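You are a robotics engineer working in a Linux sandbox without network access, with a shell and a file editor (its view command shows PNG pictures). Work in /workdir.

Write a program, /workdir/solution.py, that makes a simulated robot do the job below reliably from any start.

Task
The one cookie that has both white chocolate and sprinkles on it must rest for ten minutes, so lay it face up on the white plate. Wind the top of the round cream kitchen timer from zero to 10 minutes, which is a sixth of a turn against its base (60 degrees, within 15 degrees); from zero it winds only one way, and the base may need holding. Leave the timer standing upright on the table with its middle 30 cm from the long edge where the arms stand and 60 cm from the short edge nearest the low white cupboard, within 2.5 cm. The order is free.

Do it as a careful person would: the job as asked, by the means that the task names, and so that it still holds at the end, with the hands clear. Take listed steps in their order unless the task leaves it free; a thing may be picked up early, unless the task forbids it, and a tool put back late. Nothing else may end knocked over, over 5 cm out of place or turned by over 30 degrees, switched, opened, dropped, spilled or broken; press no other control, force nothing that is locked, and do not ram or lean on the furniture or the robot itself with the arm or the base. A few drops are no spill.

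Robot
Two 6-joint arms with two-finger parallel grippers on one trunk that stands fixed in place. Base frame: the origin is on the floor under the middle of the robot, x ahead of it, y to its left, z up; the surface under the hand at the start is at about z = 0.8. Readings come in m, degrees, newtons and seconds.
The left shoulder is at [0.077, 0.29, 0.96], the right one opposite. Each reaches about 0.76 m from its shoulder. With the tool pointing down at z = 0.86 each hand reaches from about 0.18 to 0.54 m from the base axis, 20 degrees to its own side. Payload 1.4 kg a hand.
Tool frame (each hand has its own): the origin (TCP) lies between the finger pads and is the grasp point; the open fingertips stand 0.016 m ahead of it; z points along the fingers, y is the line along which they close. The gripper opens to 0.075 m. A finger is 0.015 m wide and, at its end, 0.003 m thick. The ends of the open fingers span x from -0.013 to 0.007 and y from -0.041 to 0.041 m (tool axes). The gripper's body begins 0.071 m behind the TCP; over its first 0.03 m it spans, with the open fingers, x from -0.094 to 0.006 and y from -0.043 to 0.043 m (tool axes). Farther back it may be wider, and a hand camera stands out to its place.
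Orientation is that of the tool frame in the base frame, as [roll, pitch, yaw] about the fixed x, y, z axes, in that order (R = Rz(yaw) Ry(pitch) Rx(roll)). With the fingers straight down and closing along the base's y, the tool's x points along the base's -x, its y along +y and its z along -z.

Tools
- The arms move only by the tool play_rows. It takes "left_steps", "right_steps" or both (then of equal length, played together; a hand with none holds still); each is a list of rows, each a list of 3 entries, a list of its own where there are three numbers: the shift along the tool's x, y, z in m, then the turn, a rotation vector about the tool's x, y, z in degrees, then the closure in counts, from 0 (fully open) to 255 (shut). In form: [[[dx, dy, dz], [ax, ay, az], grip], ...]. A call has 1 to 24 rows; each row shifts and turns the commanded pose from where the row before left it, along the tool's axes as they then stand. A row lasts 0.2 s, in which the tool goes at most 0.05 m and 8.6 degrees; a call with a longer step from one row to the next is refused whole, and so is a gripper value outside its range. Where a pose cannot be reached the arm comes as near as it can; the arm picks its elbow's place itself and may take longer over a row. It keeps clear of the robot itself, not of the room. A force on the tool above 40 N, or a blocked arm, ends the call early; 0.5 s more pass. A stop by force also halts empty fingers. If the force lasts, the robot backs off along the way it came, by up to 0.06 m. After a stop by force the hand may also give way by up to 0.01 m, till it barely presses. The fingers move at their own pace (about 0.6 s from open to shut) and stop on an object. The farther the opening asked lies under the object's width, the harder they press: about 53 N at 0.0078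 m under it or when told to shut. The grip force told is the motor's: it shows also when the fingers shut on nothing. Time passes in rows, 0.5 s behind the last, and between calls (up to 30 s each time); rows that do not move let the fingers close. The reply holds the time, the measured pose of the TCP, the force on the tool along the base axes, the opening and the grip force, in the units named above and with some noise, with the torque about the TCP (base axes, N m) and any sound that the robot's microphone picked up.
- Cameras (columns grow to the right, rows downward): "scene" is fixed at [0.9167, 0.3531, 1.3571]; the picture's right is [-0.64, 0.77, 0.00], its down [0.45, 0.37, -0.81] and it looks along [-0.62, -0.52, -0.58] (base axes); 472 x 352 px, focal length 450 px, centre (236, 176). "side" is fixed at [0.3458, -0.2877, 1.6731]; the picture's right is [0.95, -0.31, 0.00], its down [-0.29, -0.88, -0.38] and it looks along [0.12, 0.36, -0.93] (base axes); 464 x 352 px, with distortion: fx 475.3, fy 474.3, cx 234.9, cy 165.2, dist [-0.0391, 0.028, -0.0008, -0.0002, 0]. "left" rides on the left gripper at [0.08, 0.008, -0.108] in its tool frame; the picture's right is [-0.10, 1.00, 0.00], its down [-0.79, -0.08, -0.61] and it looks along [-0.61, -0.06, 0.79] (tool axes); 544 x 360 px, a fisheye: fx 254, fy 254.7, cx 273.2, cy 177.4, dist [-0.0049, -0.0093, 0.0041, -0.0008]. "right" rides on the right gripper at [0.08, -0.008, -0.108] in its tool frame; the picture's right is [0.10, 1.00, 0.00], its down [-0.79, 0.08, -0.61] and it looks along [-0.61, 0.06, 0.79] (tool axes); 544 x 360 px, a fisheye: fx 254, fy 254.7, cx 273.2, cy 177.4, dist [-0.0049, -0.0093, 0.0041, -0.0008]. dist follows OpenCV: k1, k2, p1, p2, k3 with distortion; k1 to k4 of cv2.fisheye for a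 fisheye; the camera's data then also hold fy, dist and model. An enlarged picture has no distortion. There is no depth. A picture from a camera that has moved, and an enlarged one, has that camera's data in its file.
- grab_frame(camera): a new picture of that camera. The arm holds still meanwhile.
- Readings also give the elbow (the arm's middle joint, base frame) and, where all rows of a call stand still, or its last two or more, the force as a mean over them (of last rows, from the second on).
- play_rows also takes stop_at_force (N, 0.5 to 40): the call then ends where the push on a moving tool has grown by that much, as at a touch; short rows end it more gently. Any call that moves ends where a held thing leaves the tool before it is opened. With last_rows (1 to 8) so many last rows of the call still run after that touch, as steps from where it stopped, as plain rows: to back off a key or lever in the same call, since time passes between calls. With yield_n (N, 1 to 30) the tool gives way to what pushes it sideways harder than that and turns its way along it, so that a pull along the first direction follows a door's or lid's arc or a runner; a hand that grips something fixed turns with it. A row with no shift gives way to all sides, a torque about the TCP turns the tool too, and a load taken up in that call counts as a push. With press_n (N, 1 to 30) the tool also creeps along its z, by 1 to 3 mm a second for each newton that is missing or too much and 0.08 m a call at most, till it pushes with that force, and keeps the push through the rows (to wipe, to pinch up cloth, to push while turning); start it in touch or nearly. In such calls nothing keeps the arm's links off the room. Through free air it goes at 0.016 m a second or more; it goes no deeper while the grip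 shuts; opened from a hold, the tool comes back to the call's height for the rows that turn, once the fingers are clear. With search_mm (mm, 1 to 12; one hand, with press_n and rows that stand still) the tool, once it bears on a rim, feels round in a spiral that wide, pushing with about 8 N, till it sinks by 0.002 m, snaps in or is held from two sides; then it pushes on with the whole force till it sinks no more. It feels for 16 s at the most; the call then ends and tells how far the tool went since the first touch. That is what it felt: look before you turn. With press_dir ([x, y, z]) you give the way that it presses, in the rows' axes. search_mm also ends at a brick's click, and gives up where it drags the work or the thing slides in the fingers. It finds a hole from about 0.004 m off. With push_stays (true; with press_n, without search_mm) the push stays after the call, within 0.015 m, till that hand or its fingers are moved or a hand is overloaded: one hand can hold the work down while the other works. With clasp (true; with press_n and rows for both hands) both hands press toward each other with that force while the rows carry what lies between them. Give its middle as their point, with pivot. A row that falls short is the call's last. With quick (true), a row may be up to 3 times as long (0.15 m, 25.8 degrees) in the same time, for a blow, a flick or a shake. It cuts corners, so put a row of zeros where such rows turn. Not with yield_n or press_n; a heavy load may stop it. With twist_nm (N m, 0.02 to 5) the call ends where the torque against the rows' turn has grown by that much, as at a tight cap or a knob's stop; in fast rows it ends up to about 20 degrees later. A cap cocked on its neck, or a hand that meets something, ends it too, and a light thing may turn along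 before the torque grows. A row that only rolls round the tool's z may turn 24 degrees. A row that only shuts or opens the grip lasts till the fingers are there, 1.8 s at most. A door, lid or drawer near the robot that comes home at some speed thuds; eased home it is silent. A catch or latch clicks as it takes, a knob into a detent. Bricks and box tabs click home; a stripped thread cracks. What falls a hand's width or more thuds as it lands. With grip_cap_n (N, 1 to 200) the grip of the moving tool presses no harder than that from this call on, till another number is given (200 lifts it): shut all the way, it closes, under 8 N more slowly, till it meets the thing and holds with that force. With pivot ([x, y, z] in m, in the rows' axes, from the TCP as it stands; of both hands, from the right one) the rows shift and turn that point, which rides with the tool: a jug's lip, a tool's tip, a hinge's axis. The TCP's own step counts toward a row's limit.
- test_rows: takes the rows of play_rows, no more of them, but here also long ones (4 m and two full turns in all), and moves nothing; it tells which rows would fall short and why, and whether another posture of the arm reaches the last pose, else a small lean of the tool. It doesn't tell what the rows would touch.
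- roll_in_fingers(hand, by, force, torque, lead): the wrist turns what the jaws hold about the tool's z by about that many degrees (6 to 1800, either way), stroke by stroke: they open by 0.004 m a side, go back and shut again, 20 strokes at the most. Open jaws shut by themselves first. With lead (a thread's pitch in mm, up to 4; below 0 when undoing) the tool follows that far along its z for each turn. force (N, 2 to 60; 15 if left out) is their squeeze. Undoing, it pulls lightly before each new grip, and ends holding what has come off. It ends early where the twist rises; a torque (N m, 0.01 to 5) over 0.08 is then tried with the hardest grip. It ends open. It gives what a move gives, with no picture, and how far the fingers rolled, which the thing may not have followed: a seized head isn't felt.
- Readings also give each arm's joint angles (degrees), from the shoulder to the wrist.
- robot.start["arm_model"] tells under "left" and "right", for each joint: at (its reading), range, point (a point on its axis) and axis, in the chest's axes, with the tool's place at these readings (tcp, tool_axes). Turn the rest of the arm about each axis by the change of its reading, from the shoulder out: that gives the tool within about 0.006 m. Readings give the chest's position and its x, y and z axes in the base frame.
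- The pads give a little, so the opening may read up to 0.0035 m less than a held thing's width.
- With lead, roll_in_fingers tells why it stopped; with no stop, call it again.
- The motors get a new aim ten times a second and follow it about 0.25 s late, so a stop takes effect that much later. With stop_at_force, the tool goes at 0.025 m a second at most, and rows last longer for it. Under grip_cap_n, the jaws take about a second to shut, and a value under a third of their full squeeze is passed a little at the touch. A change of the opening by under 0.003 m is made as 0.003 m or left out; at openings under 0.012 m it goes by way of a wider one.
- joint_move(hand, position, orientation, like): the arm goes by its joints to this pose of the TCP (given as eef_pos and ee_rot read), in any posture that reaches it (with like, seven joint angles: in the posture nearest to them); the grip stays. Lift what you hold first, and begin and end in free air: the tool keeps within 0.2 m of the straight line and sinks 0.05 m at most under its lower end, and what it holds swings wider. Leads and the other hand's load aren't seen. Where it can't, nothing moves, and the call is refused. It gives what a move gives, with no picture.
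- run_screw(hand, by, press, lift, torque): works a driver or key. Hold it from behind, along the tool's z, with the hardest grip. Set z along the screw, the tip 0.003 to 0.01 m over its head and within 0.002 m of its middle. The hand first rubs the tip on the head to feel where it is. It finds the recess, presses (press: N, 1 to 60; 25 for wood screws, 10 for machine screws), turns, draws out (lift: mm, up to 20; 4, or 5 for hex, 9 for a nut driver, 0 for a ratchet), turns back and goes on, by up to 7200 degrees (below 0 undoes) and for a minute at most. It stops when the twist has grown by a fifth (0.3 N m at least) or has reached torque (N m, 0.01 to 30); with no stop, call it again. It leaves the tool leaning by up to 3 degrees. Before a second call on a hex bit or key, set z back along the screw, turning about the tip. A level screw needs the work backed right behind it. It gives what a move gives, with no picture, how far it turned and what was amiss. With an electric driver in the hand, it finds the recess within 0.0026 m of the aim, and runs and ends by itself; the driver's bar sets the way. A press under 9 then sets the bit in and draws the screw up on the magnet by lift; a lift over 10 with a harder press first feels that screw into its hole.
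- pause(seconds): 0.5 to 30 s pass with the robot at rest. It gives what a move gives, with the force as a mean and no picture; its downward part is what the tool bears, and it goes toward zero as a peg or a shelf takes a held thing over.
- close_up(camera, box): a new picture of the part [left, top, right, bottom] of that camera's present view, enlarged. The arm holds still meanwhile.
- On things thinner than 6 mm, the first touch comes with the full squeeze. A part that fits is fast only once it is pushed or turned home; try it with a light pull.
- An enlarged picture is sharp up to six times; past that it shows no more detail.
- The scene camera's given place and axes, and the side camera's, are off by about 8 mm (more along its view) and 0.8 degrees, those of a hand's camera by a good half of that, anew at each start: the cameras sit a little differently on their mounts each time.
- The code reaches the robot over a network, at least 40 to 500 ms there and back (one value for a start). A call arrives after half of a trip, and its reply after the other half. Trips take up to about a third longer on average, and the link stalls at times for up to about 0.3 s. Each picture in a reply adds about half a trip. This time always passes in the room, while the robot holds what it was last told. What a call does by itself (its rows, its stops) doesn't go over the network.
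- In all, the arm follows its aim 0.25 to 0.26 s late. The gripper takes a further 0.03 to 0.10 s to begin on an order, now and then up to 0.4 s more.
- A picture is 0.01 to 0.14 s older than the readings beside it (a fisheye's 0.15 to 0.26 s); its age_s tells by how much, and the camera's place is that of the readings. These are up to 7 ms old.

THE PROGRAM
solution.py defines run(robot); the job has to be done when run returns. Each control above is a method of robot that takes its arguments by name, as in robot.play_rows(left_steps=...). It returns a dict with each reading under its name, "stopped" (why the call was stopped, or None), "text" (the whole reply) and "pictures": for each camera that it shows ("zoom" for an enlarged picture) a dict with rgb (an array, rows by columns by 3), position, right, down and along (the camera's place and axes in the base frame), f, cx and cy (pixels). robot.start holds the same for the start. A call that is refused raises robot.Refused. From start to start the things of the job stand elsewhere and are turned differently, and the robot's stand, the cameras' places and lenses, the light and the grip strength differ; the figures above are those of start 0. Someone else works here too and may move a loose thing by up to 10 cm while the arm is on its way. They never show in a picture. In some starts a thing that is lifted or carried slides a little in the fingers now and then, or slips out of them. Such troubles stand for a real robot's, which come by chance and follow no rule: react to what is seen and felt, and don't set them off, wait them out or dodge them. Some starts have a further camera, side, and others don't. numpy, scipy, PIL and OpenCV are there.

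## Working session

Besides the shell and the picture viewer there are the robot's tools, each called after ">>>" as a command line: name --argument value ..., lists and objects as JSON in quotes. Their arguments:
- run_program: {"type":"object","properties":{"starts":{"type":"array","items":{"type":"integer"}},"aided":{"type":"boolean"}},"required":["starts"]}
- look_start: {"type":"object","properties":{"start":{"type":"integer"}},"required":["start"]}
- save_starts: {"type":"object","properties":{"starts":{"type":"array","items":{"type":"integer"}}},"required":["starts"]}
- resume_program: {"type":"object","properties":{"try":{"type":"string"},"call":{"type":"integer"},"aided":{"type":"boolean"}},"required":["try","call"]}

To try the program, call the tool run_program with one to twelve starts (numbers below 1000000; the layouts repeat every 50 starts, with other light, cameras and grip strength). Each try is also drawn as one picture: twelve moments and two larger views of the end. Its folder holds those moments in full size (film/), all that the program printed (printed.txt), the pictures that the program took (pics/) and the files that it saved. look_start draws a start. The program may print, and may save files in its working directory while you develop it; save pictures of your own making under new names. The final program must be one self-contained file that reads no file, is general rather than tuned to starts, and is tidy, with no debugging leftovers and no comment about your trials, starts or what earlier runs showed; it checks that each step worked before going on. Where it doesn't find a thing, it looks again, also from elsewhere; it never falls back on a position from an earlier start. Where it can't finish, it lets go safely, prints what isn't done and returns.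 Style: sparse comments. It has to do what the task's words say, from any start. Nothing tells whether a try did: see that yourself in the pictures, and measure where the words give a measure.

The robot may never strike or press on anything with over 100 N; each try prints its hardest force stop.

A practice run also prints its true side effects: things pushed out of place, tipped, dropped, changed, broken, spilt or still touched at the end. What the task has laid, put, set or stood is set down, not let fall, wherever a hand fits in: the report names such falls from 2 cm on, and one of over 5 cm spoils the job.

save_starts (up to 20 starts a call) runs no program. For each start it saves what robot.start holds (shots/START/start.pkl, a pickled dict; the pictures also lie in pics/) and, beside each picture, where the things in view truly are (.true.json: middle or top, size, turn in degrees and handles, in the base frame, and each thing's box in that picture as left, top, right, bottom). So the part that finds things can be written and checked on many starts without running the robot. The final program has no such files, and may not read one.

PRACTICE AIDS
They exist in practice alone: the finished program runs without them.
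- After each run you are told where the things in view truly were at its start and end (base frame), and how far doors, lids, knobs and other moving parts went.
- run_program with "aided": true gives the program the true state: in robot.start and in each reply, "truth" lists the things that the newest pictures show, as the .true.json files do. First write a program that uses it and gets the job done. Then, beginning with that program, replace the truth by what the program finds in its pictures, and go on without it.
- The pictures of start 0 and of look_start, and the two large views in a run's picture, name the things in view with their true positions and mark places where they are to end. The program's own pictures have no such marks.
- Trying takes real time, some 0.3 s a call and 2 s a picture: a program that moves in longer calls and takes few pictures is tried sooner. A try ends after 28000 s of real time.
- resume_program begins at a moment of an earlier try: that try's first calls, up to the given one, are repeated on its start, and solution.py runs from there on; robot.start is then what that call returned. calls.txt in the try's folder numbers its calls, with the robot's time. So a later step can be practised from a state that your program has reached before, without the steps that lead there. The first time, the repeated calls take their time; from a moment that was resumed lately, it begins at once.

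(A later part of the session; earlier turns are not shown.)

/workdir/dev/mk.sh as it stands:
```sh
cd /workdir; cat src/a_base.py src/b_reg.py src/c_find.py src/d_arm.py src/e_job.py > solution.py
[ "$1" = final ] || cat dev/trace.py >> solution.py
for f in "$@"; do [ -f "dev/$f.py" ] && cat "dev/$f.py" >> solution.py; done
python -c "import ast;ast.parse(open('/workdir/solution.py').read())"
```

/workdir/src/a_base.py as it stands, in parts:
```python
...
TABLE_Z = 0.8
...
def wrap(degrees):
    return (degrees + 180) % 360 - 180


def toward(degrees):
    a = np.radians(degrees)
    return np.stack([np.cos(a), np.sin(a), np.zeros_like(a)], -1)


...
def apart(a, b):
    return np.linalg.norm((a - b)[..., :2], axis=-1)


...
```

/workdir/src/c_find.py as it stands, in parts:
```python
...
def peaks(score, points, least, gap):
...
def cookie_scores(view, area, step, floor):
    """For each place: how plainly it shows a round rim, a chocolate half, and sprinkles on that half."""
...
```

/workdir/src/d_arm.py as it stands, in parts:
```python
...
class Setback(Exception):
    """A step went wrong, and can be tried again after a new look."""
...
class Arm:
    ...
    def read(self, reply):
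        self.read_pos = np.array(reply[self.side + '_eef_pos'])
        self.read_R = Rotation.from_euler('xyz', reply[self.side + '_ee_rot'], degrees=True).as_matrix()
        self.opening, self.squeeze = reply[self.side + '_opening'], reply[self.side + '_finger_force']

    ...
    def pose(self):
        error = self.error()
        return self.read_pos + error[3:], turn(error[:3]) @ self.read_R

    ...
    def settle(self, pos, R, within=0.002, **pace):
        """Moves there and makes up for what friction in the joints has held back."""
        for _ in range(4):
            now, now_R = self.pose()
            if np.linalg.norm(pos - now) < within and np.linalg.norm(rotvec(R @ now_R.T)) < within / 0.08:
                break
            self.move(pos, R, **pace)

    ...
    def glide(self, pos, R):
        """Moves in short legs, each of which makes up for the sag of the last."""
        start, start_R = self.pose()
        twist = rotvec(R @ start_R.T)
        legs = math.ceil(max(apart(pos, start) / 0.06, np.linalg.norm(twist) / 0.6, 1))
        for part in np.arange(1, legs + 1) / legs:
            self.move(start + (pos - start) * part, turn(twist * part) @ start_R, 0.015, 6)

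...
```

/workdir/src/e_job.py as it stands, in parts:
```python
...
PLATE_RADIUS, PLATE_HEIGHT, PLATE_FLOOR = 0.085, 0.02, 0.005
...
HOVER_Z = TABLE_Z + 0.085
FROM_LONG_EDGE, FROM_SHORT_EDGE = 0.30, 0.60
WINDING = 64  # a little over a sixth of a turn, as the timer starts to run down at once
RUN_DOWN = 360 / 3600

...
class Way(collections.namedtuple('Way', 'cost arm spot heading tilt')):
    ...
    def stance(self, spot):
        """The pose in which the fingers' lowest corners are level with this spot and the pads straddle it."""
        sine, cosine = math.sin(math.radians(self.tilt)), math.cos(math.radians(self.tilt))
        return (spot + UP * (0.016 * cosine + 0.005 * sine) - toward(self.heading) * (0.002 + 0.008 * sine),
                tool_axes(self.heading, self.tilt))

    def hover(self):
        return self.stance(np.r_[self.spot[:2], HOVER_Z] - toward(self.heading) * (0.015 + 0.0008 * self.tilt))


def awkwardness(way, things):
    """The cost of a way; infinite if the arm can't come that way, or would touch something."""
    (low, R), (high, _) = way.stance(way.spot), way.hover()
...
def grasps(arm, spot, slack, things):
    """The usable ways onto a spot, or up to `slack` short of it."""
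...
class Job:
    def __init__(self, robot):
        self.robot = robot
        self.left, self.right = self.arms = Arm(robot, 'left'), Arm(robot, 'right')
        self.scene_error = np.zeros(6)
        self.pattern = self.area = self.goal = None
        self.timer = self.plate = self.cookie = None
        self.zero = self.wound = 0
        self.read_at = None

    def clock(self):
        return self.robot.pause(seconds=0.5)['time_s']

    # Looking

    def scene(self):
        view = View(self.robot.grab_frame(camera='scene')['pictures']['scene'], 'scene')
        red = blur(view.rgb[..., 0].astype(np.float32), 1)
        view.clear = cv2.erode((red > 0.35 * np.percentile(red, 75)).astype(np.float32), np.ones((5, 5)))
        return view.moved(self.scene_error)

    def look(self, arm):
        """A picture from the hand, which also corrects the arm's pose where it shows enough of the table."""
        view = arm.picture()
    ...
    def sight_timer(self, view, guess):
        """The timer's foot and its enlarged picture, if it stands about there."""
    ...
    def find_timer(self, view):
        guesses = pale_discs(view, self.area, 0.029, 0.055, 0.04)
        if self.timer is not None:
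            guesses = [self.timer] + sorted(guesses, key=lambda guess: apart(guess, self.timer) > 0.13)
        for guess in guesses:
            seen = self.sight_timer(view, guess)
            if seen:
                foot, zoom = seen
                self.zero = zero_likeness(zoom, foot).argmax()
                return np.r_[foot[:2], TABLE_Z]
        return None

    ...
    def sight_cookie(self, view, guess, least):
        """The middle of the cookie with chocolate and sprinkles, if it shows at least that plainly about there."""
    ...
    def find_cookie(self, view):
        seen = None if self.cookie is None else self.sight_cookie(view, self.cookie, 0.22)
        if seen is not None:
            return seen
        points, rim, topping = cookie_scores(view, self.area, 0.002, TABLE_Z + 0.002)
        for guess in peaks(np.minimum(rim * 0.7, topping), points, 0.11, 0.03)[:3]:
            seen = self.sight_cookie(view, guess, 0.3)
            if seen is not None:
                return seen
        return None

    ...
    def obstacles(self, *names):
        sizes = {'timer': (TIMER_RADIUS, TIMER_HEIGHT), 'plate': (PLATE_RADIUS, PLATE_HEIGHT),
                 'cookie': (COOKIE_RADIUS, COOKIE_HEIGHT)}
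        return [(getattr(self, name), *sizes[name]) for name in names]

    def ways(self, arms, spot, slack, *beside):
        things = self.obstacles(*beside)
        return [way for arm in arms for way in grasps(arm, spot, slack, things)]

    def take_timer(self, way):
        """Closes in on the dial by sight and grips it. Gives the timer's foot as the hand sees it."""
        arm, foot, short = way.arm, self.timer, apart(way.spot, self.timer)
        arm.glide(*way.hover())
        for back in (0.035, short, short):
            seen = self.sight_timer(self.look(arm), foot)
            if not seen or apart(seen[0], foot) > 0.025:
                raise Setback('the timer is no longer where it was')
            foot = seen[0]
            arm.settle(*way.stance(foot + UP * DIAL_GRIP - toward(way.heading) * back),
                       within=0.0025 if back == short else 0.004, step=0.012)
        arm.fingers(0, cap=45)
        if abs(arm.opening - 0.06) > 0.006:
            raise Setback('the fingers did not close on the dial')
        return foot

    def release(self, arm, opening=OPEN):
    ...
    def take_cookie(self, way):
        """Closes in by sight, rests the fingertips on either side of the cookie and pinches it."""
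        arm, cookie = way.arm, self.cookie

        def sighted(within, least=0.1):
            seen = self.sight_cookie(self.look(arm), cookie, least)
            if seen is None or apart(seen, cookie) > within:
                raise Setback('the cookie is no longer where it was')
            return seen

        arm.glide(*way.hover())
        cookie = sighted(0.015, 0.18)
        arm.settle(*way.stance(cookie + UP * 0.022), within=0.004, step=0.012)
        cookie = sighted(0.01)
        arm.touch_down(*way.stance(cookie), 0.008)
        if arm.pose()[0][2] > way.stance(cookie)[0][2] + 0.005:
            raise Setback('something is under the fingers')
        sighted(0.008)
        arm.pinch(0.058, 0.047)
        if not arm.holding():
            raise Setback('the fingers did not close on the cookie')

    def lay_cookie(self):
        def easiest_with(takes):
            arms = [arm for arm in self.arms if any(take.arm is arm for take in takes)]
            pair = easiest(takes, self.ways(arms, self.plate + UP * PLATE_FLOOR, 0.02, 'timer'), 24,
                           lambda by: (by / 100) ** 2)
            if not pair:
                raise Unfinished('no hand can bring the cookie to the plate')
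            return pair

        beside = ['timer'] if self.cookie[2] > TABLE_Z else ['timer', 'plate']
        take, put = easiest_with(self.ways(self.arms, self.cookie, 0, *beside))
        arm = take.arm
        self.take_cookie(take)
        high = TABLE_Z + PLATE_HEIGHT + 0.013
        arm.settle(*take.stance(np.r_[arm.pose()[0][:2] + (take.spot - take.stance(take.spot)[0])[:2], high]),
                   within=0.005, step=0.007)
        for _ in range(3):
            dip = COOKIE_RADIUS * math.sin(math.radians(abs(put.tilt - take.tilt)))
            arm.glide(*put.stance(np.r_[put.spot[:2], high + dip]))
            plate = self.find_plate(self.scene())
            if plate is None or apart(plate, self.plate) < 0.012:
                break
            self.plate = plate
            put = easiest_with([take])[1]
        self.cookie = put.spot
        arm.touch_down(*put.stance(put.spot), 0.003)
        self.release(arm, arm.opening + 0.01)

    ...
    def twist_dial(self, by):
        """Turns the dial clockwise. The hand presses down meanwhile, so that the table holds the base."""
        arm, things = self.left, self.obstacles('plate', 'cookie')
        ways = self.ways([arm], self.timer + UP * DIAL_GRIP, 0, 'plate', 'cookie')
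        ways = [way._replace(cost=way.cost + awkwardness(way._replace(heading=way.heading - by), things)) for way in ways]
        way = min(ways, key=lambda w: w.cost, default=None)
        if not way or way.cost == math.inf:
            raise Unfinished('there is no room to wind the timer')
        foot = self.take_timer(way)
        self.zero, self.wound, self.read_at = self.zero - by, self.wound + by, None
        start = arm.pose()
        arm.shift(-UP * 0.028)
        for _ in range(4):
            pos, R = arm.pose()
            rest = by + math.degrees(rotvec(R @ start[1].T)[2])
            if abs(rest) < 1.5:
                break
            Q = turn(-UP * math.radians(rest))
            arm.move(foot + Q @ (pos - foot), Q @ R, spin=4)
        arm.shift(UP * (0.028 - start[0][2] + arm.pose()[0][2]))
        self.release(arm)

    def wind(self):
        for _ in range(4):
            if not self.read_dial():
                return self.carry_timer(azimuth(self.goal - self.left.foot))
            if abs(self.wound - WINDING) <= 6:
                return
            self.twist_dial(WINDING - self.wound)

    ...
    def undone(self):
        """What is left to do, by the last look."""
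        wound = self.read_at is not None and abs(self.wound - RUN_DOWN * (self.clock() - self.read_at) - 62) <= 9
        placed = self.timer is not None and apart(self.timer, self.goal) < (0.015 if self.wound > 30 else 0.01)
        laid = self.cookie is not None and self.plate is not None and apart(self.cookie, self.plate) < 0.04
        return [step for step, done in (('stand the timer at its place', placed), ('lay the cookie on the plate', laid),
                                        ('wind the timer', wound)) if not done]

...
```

>>> run_program --starts '[3,4,5,6,7,8]'

```text
start 3: the program ran to its end; ended at 511 s after 296 calls; force stops 0; side effects: none; picture: runs/042_start3/film.png
truly, at the start (base frame, m): sprinkled dipped cookie middle [0.336, -0.017, 0.804], turned 85.0 degrees; side plate middle [0.599, -0.107, 0.81], turned 16.0 degrees; dial middle [0.442, 0.095, 0.848], turned to 0.0 degrees (shut 0.0, open 355.0); kitchen timer middle [0.442, 0.095, 0.817], turned 69.0 degrees; pine work table top [0.72, 0.35, 0.8], turned -90.0 degrees; bent silver twist tie middle [0.377, -0.287, 0.801]; gold twist tie middle [0.53, -0.236, 0.801]; pink twist tie middle [0.53, -0.257, 0.801]; small glass bowl of sprinkles middle [0.563, 0.377, 0.815], turned -90.0 degrees; small steel spoon middle [0.606, 0.224, 0.805], turned -102.0 degrees; cream gift card middle [0.53, -0.325, 0.8], turned -4.0 degrees; near right dipped cookie middle [0.615, 0.31, 0.804], turned -90.0 degrees; sheet of baking paper middle [0.62, 0.344, 0.8], its own corners [[0.477, 0.423, 0.8], [0.478, 0.264, 0.8], [0.763, 0.265, 0.8], [0.762, 0.424, 0.8]], 100% lying open; pen middle [0.55, -0.4, 0.805], turned -2.0 degrees; far right dipped cookie middle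 [0.68, 0.301, 0.804], turned -90.0 degrees; far left dipped cookie middle [0.685, 0.364, 0.804], turned -90.0 degrees
truly, at the end (base frame, m): sprinkled dipped cookie middle [0.607, -0.106, 0.81], turned 81.0 degrees; side plate middle [0.599, -0.107, 0.81], turned 16.0 degrees; dial middle [0.471, 0.162, 0.848], turned to 57.1 degrees (shut 0.0, open 355.0); kitchen timer middle [0.471, 0.162, 0.817], turned -171.0 degrees; pine work table top [0.72, 0.35, 0.8], turned -90.0 degrees; bent silver twist tie middle [0.377, -0.287, 0.801]; cream gift card middle [0.53, -0.325, 0.8], turned -4.0 degrees; pen middle [0.55, -0.4, 0.805], turned -2.0 degrees; small glass bowl of sprinkles middle [0.563, 0.377, 0.815], turned -90.0 degrees; pink twist tie middle [0.53, -0.257, 0.801]; gold twist tie middle [0.53, -0.236, 0.801]; stirring spoon middle [0.475, 0.68, 0.807], turned -82.0 degrees; near right dipped cookie middle [0.615, 0.31, 0.804], turned -90.0 degrees; sheet of baking paper middle [0.62, 0.344, 0.8], its own corners [[0.477, 0.423, 0.8], [0.478, 0.264, 0.8], [0.763, 0.265, 0.8], [0.762, 0.424, 0.8]], 100% lying open; small steel spoon middle [0.606, 0.224, 0.805], turned -102.0 degrees
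truly, parts that move: dial turns from 0 (shut) to 355 (open) degrees: 0 at the start, 0 to 60.8 on the way, 57.1 at the end
Looking again: the timer is not at its place.
Done.

start 4: the program ran to its end; ended at 253 s after 165 calls; force stops 0; side effects: none; picture: runs/042_start4/film.png
truly, at the start (base frame, m): sprinkled dipped cookie middle [0.402, -0.034, 0.804], turned 8.0 degrees; side plate middle [0.586, -0.118, 0.81], turned 6.0 degrees; dial middle [0.663, 0.039, 0.848], turned to 0.0 degrees (shut 0.0, open 355.0); kitchen timer middle [0.663, 0.039, 0.817], turned 42.0 degrees; bent silver twist tie middle [0.427, -0.287, 0.801]; gold twist tie middle [0.58, -0.236, 0.801]; pink twist tie middle [0.58, -0.257, 0.801]; cream gift card middle [0.58, -0.325, 0.8], turned -4.0 degrees; pen middle [0.6, -0.4, 0.805], turned -2.0 degrees
truly, at the end (base frame, m): sprinkled dipped cookie middle [0.593, -0.121, 0.81], turned 0.0 degrees; side plate middle [0.586, -0.118, 0.81], turned 6.0 degrees; dial middle [0.53, 0.171, 0.848], turned to 61.1 degrees (shut 0.0, open 355.0); kitchen timer middle [0.53, 0.171, 0.817], turned -42.0 degrees; pine work table top [0.77, 0.35, 0.8], turned -90.0 degrees; bent silver twist tie middle [0.427, -0.287, 0.801]; cream gift card middle [0.58, -0.325, 0.8], turned -4.0 degrees; pen middle [0.6, -0.4, 0.805], turned -2.0 degrees; pink twist tie middle [0.58, -0.257, 0.801]; small glass bowl of sprinkles middle [0.613, 0.377, 0.815], turned -90.0 degrees; gold twist tie middle [0.58, -0.236, 0.801]
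truly, parts that move: dial turns from 0 (shut) to 355 (open) degrees: 0 at the start, 0 to 63 on the way, 61.1 at the end; peg jaw turns from 0 (shut) to 14 (open) degrees: -0 at the start, -0 to -0 on the way, -0 at the end
Looking again: the timer is no longer where it was.
Done.

start 5: the program ran to its end; ended at 255 s after 168 calls; force stops 0; side effects: none; picture: runs/042_start5/film.png
truly, at the start (base frame, m): sprinkled dipped cookie middle [0.506, -0.206, 0.804], turned 90.0 degrees; side plate middle [0.68, -0.14, 0.81], turned -90.0 degrees; dial middle [0.679, 0.004, 0.848], turned to 0.0 degrees (shut 0.0, open 355.0); kitchen timer middle [0.679, 0.004, 0.817], turned -113.0 degrees; pine work table top [0.82, 0.35, 0.8], turned -90.0 degrees; bent silver twist tie middle [0.477, -0.287, 0.801]
truly, at the end (base frame, m): sprinkled dipped cookie middle [0.685, -0.138, 0.81], turned 92.0 degrees; side plate middle [0.68, -0.14, 0.81], turned -90.0 degrees; dial middle [0.587, 0.171, 0.848], turned to 63.2 degrees (shut 0.0, open 355.0); kitchen timer middle [0.587, 0.171, 0.817], turned -100.0 degrees; pine work table top [0.82, 0.35, 0.8], turned -90.0 degrees; bent silver twist tie middle [0.477, -0.287, 0.801]
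truly, parts that move: dial turns from 0 (shut) to 355 (open) degrees: 0 at the start, 0 to 65 on the way, 63.2 at the end; peg jaw turns from 0 (shut) to 14 (open) degrees: -0 at the start, -0 to -0 on the way, -0 at the end; peg jaw turns from 0 (shut) to 14 (open) degrees: -0 at the start, -0 to -0 on the way, -0 at the end; peg jaw turns from 0 (shut) to 14 (open) degrees: -0 at the start, -0 to -0 on the way, -0 at the end
Done.

start 6: the program ran to its end; ended at 347 s after 204 calls; force stops 0; side effects: none; picture: runs/042_start6/film.png
truly, at the start (base frame, m): sprinkled dipped cookie middle [0.36, 0.008, 0.804], turned 2.0 degrees; side plate middle [0.526, -0.109, 0.81], turned 10.0 degrees; dial middle [0.502, 0.099, 0.848], turned to 0.0 degrees (shut 0.0, open 355.0); kitchen timer middle [0.502, 0.099, 0.817], turned -87.0 degrees; pine work table top [0.77, 0.35, 0.8], turned -90.0 degrees; bent silver twist tie middle [0.427, -0.287, 0.801]; gold twist tie middle [0.58, -0.236, 0.801]; pink twist tie middle [0.58, -0.256, 0.801]; small glass bowl of sprinkles middle [0.613, 0.377, 0.815], turned -90.0 degrees; small steel spoon middle [0.656, 0.224, 0.805], turned -102.0 degrees; cream gift card middle [0.58, -0.325, 0.8], turned -4.0 degrees; near right dipped cookie middle [0.665, 0.31, 0.804], turned -90.0 degrees; sheet of baking paper middle [0.67, 0.344, 0.8], its own corners [[0.527, 0.424, 0.8], [0.528, 0.265, 0.8], [0.813, 0.265, 0.8], [0.812, 0.424, 0.8]], 100% lying open; pen middle [0.6, -0.4, 0.805], turned -2.0 degrees; far right dipped cookie middle [0.73, 0.301, 0.804], turned -90.0 degrees
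truly, at the end (base frame, m): sprinkled dipped cookie middle [0.521, -0.106, 0.81], turned -11.0 degrees; side plate middle [0.526, -0.109, 0.81], turned 10.0 degrees; dial middle [0.535, 0.177, 0.848], turned to 56.3 degrees (shut 0.0, open 355.0); kitchen timer middle [0.535, 0.177, 0.817], turned -94.0 degrees; pine work table top [0.77, 0.35, 0.8], turned -90.0 degrees; bent silver twist tie middle [0.427, -0.287, 0.801]; cream gift card middle [0.58, -0.325, 0.8], turned -4.0 degrees; pen middle [0.6, -0.4, 0.805], turned -2.0 degrees; pink twist tie middle [0.58, -0.256, 0.801]; small glass bowl of sprinkles middle [0.613, 0.377, 0.815], turned -90.0 degrees; gold twist tie middle [0.58, -0.236, 0.801]
truly, parts that move: dial turns from 0 (shut) to 355 (open) degrees: 0 at the start, 0 to 58.3 on the way, 56.3 at the end
Done.

start 7: the program ran to its end; ended at 280 s after 153 calls; force stops 0; side effects: none; picture: runs/042_start7/film.png
truly, at the start (base frame, m): sprinkled dipped cookie middle [0.378, -0.089, 0.804], turned 174.0 degrees; side plate middle [0.625, -0.053, 0.81], turned -64.0 degrees; dial middle [0.679, 0.124, 0.848], turned to 0.0 degrees (shut 0.0, open 355.0); kitchen timer middle [0.679, 0.124, 0.817], turned 145.0 degrees; pine work table top [0.77, 0.4, 0.8], turned -90.0 degrees; bent silver twist tie middle [0.427, -0.237, 0.801]; gold twist tie middle [0.58, -0.186, 0.801]; pink twist tie middle [0.58, -0.207, 0.801]; cream gift card middle [0.58, -0.275, 0.8], turned -4.0 degrees; small steel spoon middle [0.656, 0.274, 0.805], turned -102.0 degrees; small glass bowl of sprinkles middle [0.613, 0.427, 0.815], turned -90.0 degrees; near right dipped cookie middle [0.665, 0.36, 0.804], turned -90.0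 degrees; pen middle [0.6, -0.35, 0.805], turned -2.0 degrees; sheet of baking paper middle [0.67, 0.394, 0.8], its own corners [[0.527, 0.473, 0.8], [0.528, 0.314, 0.8], [0.813, 0.315, 0.8], [0.812, 0.474, 0.8]], 100% lying open
truly, at the end (base frame, m): sprinkled dipped cookie middle [0.625, -0.054, 0.81], turned 165.0 degrees; side plate middle [0.625, -0.053, 0.81], turned -64.0 degrees; dial middle [0.525, 0.217, 0.848], turned to 57.1 degrees (shut 0.0, open 355.0); kitchen timer middle [0.525, 0.217, 0.817], turned -163.0 degrees; pine work table top [0.77, 0.4, 0.8], turned -90.0 degrees; bent silver twist tie middle [0.427, -0.237, 0.801]; cream gift card middle [0.58, -0.275, 0.8], turned -4.0 degrees; pen middle [0.6, -0.35, 0.805], turned -2.0 degrees; small glass bowl of sprinkles middle [0.613, 0.427, 0.815], turned -90.0 degrees; pink twist tie middle [0.58, -0.207, 0.801]; gold twist tie middle [0.58, -0.186, 0.801]
truly, parts that move: dial turns from 0 (shut) to 355 (open) degrees: 0 at the start, 0 to 58.8 on the way, 57.1 at the end
Done.

start 8: the program ran to its end; ended at 284 s after 186 calls; force stops 0; side effects: none; picture: runs/042_start8/film.png
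truly, at the start (base frame, m): sprinkled dipped cookie middle [0.446, -0.066, 0.804], turned 175.0 degrees; side plate middle [0.585, -0.145, 0.81], turned 179.0 degrees; dial middle [0.48, 0.078, 0.848], turned to 0.0 degrees (shut 0.0, open 355.0); kitchen timer middle [0.48, 0.078, 0.817], turned 27.0 degrees; pine work table top [0.72, 0.35, 0.8], turned -90.0 degrees; bent silver twist tie middle [0.377, -0.287, 0.801]; gold twist tie middle [0.53, -0.236, 0.801]; pink twist tie middle [0.53, -0.257, 0.801]; cream gift card middle [0.53, -0.325, 0.8], turned -4.0 degrees; small steel spoon middle [0.606, 0.224, 0.805], turned -102.0 degrees; small glass bowl of sprinkles middle [0.563, 0.377, 0.815], turned -90.0 degrees; pen middle [0.55, -0.4, 0.805], turned -2.0 degrees; near right dipped cookie middle [0.615, 0.31, 0.804], turned -90.0 degrees; sheet of baking paper middle [0.62, 0.344, 0.8], its own corners [[0.477, 0.423, 0.8], [0.478, 0.264, 0.8], [0.763, 0.265, 0.8], [0.762, 0.424, 0.8]], 100% lying open
truly, at the end (base frame, m): sprinkled dipped cookie middle [0.587, -0.14, 0.81], turned 161.0 degrees; side plate middle [0.585, -0.145, 0.81], turned 179.0 degrees; dial middle [0.479, 0.163, 0.848], turned to 56.4 degrees (shut 0.0, open 355.0); kitchen timer middle [0.479, 0.163, 0.817], turned -61.0 degrees; pine work table top [0.72, 0.35, 0.8], turned -90.0 degrees; bent silver twist tie middle [0.377, -0.287, 0.801]; cream gift card middle [0.53, -0.325, 0.8], turned -4.0 degrees; pen middle [0.55, -0.4, 0.805], turned -2.0 degrees; small glass bowl of sprinkles middle [0.563, 0.377, 0.815], turned -90.0 degrees; pink twist tie middle [0.53, -0.257, 0.801]; gold twist tie middle [0.53, -0.236, 0.801]; stirring spoon middle [0.475, 0.68, 0.807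], turned -82.0 degrees; near right dipped cookie middle [0.615, 0.31, 0.804], turned -90.0 degrees; sheet of baking paper middle [0.62, 0.344, 0.8], its own corners [[0.477, 0.423, 0.8], [0.478, 0.264, 0.8], [0.763, 0.265, 0.8], [0.762, 0.424, 0.8]], 100% lying open; small steel spoon middle [0.606, 0.224, 0.805], turned -102.0 degrees
truly, parts that move: dial turns from 0 (shut) to 355 (open) degrees: 0 at the start, 0 to 58.4 on the way, 56.4 at the end
Looking again: the timer is no longer where it was.
Done.
```

```bash
cd /workdir; ls runs/042_start3; grep -n "Setback\|carry_timer\|twist_dial\|read_dial\|survey\|lay_cookie" runs/042_start3/trace.txt | cut -c1-220
```

```text
calls.txt
film
film.png
log.pkl
pics
printed.txt
solution.py
trace.txt
views.pkl
5:  3   4.1 survey() goal [480.0, 168.5, 800.0] offs [[0.9, 0.2, -0.9, 0.9, 1.4, -3.8], [-0.5, 0.0, -0.4, 0.3, -1.2, -0.8]]
27: 21  22.9 carry_timer(339)
88: 61 115.5 lay_cookie()
165:121 201.9 wind() !! Setback('the timer is not at its place')
166:121 201.9   read_dial() !! Setback('the timer is not at its place')
217:148 262.2 carry_timer(98)
277:186 318.8   read_dial() -> True zero 121 wound 0
288:194 337.2   twist_dial(64)
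317:214 373.3   read_dial() -> True zero 58 wound 55
324:218 379.7   twist_dial(9)
350:235 406.5   read_dial() -> True zero 52 wound 57
357:239 413.1   twist_dial(7)
384:257 442.7   read_dial() -> True zero 49 wound 53
392:262 450.9   twist_dial(11)
433:284 481.6   read_dial() -> True zero 41 wound 58
```

View /workdir/runs/042_start3/film.png

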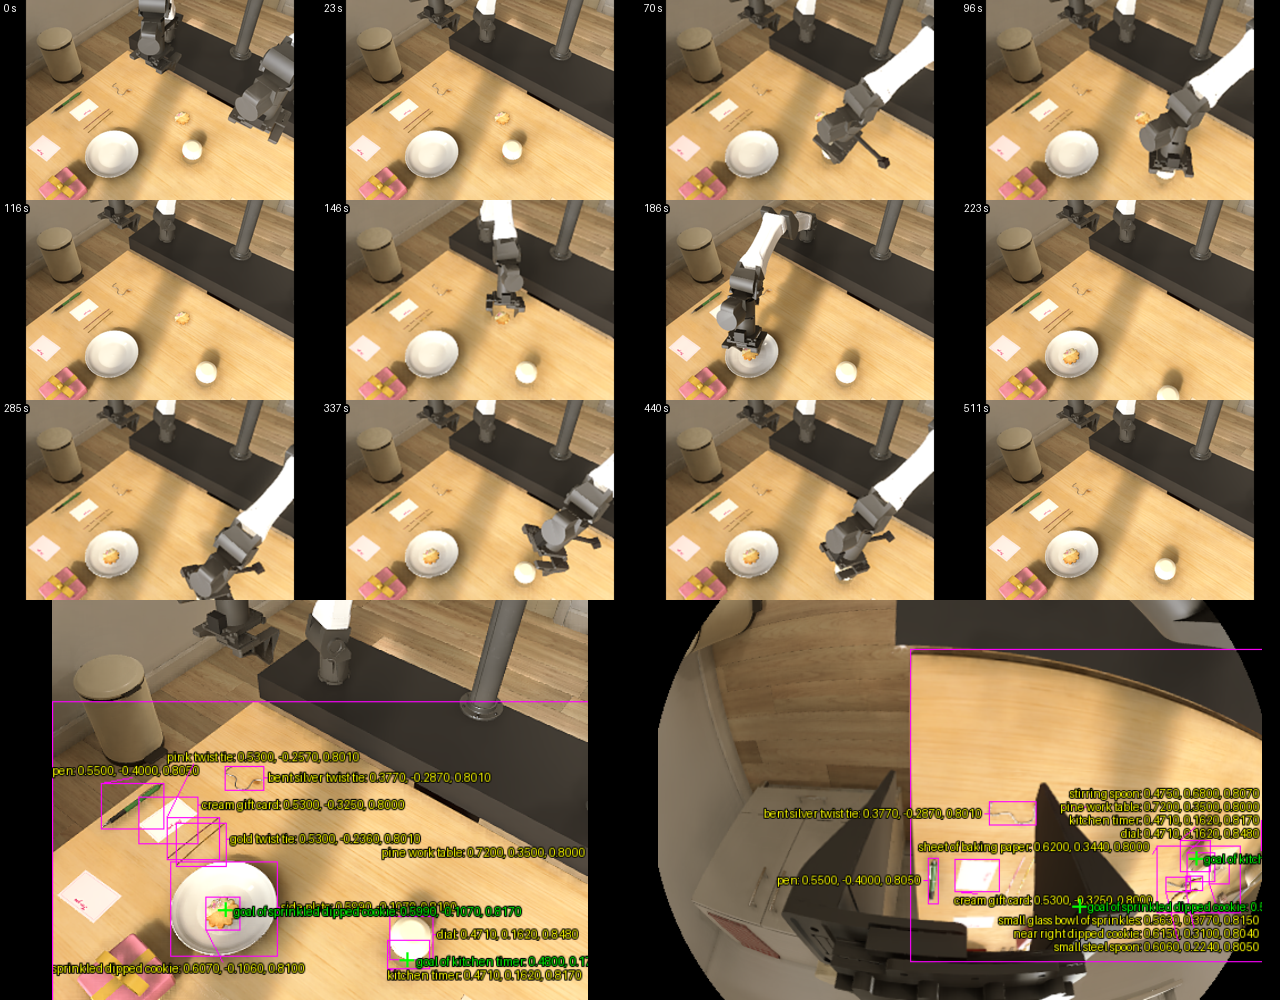

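```bash
cd /workdir && python - <<'EOF'
p='src/e_job.py'; s=open(p).read()
def rep(a,b):
    global s
    assert s.count(a)==1,(a,s.count(a)); s=s.replace(a,b)
rep("""WINDING = 64  # a little over a sixth of a turn, as the timer starts to run down at once
""","""WINDING = 63  # a little over a sixth of a turn, as the timer starts to run down at once
GIVE = 4  # degrees that the hand turns before the dial follows
""")
rep("""        self.read_at = None

    def clock""","""        self.read_at = None
        self.failed = []

    def clock""")
rep("""    # Looking

""","""    def failures(self, point):
        \"\"\"The ways in which a hand has come to this place for nothing.\"\"\"
        return [way for way in self.failed if apart(way.spot, point) < 0.025]

    def doubted(self, point):
        return len(self.failures(point)) > 1

    # Looking

""")
rep("""        for guess in guesses:
            seen = self.sight_timer(view, guess)
""","""        for guess in sorted(guesses, key=self.doubted):
            seen = self.sight_timer(view, guess)
""")
rep("""        seen = None if self.cookie is None else self.sight_cookie(view, self.cookie, 0.22)
        if seen is not None:
            return seen
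        points, rim, topping = cookie_scores(view, self.area, 0.002, TABLE_Z + 0.002)
        for guess in peaks(np.minimum(rim * 0.7, topping), points, 0.11, 0.03)[:3]:
""","""        if self.cookie is not None and not self.doubted(self.cookie):
            seen = self.sight_cookie(view, self.cookie, 0.22)
            if seen is not None:
                return seen
        points, rim, topping = cookie_scores(view, self.area, 0.002, TABLE_Z + 0.002)
        for guess in sorted(peaks(np.minimum(rim * 0.7, topping), points, 0.11, 0.03)[:3], key=self.doubted):
""")
rep("""        things = self.obstacles(*beside)
        return [way for arm in arms for way in grasps(arm, spot, slack, things)]
""","""        \"\"\"The usable ways onto a spot; those like one that has failed there cost more.\"\"\"
        things, failed = self.obstacles(*beside), self.failures(spot)
        return [way._replace(cost=way.cost + 3 * sum(map(way.resembles, failed)))
                for arm in arms for way in grasps(arm, spot, slack, things)]
""")
rep("""    def hover(self):
        return self.stance(np.r_[self.spot[:2], HOVER_Z] - toward(self.heading) * (0.015 + 0.0008 * self.tilt))
""","""    def hover(self):
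        return self.stance(np.r_[self.spot[:2], HOVER_Z] - toward(self.heading) * (0.015 + 0.0008 * self.tilt))

    def resembles(self, other):
        return self.arm is other.arm and abs(wrap(self.heading - other.heading)) < 25
""")
rep("""        arm, foot, short = way.arm, self.timer, apart(way.spot, self.timer)
        arm.glide""","""        arm, foot, short = way.arm, self.timer, apart(way.spot, self.timer)
        self.failed.append(way)
        arm.glide""")
rep("""            raise Setback('the fingers did not close on the dial')
        return foot""","""            raise Setback('the fingers did not close on the dial')
        self.failed.pop()
        return foot""")
rep("""        arm.glide(*way.hover())
        cookie = sighted(0.015, 0.18)""","""        self.failed.append(way)
        arm.glide(*way.hover())
        cookie = sighted(0.015, 0.18)""")
rep("""            raise Setback('the fingers did not close on the cookie')
""","""            raise Setback('the fingers did not close on the cookie')
        self.failed.pop()
        return cookie
""")
rep("""        self.take_cookie(take)
        high = TABLE_Z + PLATE_HEIGHT + 0.013
        arm.settle(*take.stance(np.r_[arm.pose()[0][:2] + (take.spot - take.stance(take.spot)[0])[:2], high]),
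                   within=0.005, step=0.007)
""","""        cookie = self.take_cookie(take)
        high = TABLE_Z + PLATE_HEIGHT + 0.013
        arm.settle(*take.stance(np.r_[cookie[:2], high]), within=0.005, step=0.007)
""")
rep("""            if abs(self.wound - WINDING) <= 6:
                return
""","""            if abs(self.wound - WINDING) <= 7:
                return
""")
rep("""            rest = by + math.degrees(""","""            rest = by + math.copysign(GIVE, by) + math.degrees(""")
rep("""abs(self.wound - RUN_DOWN * (self.clock() - self.read_at) - 62) <= 9""","""abs(self.wound - RUN_DOWN * (self.clock() - self.read_at) - 60) <= 10""")
open(p,'w').write(s)
EOF
sh dev/mk.sh
```

```text
(no output)
```

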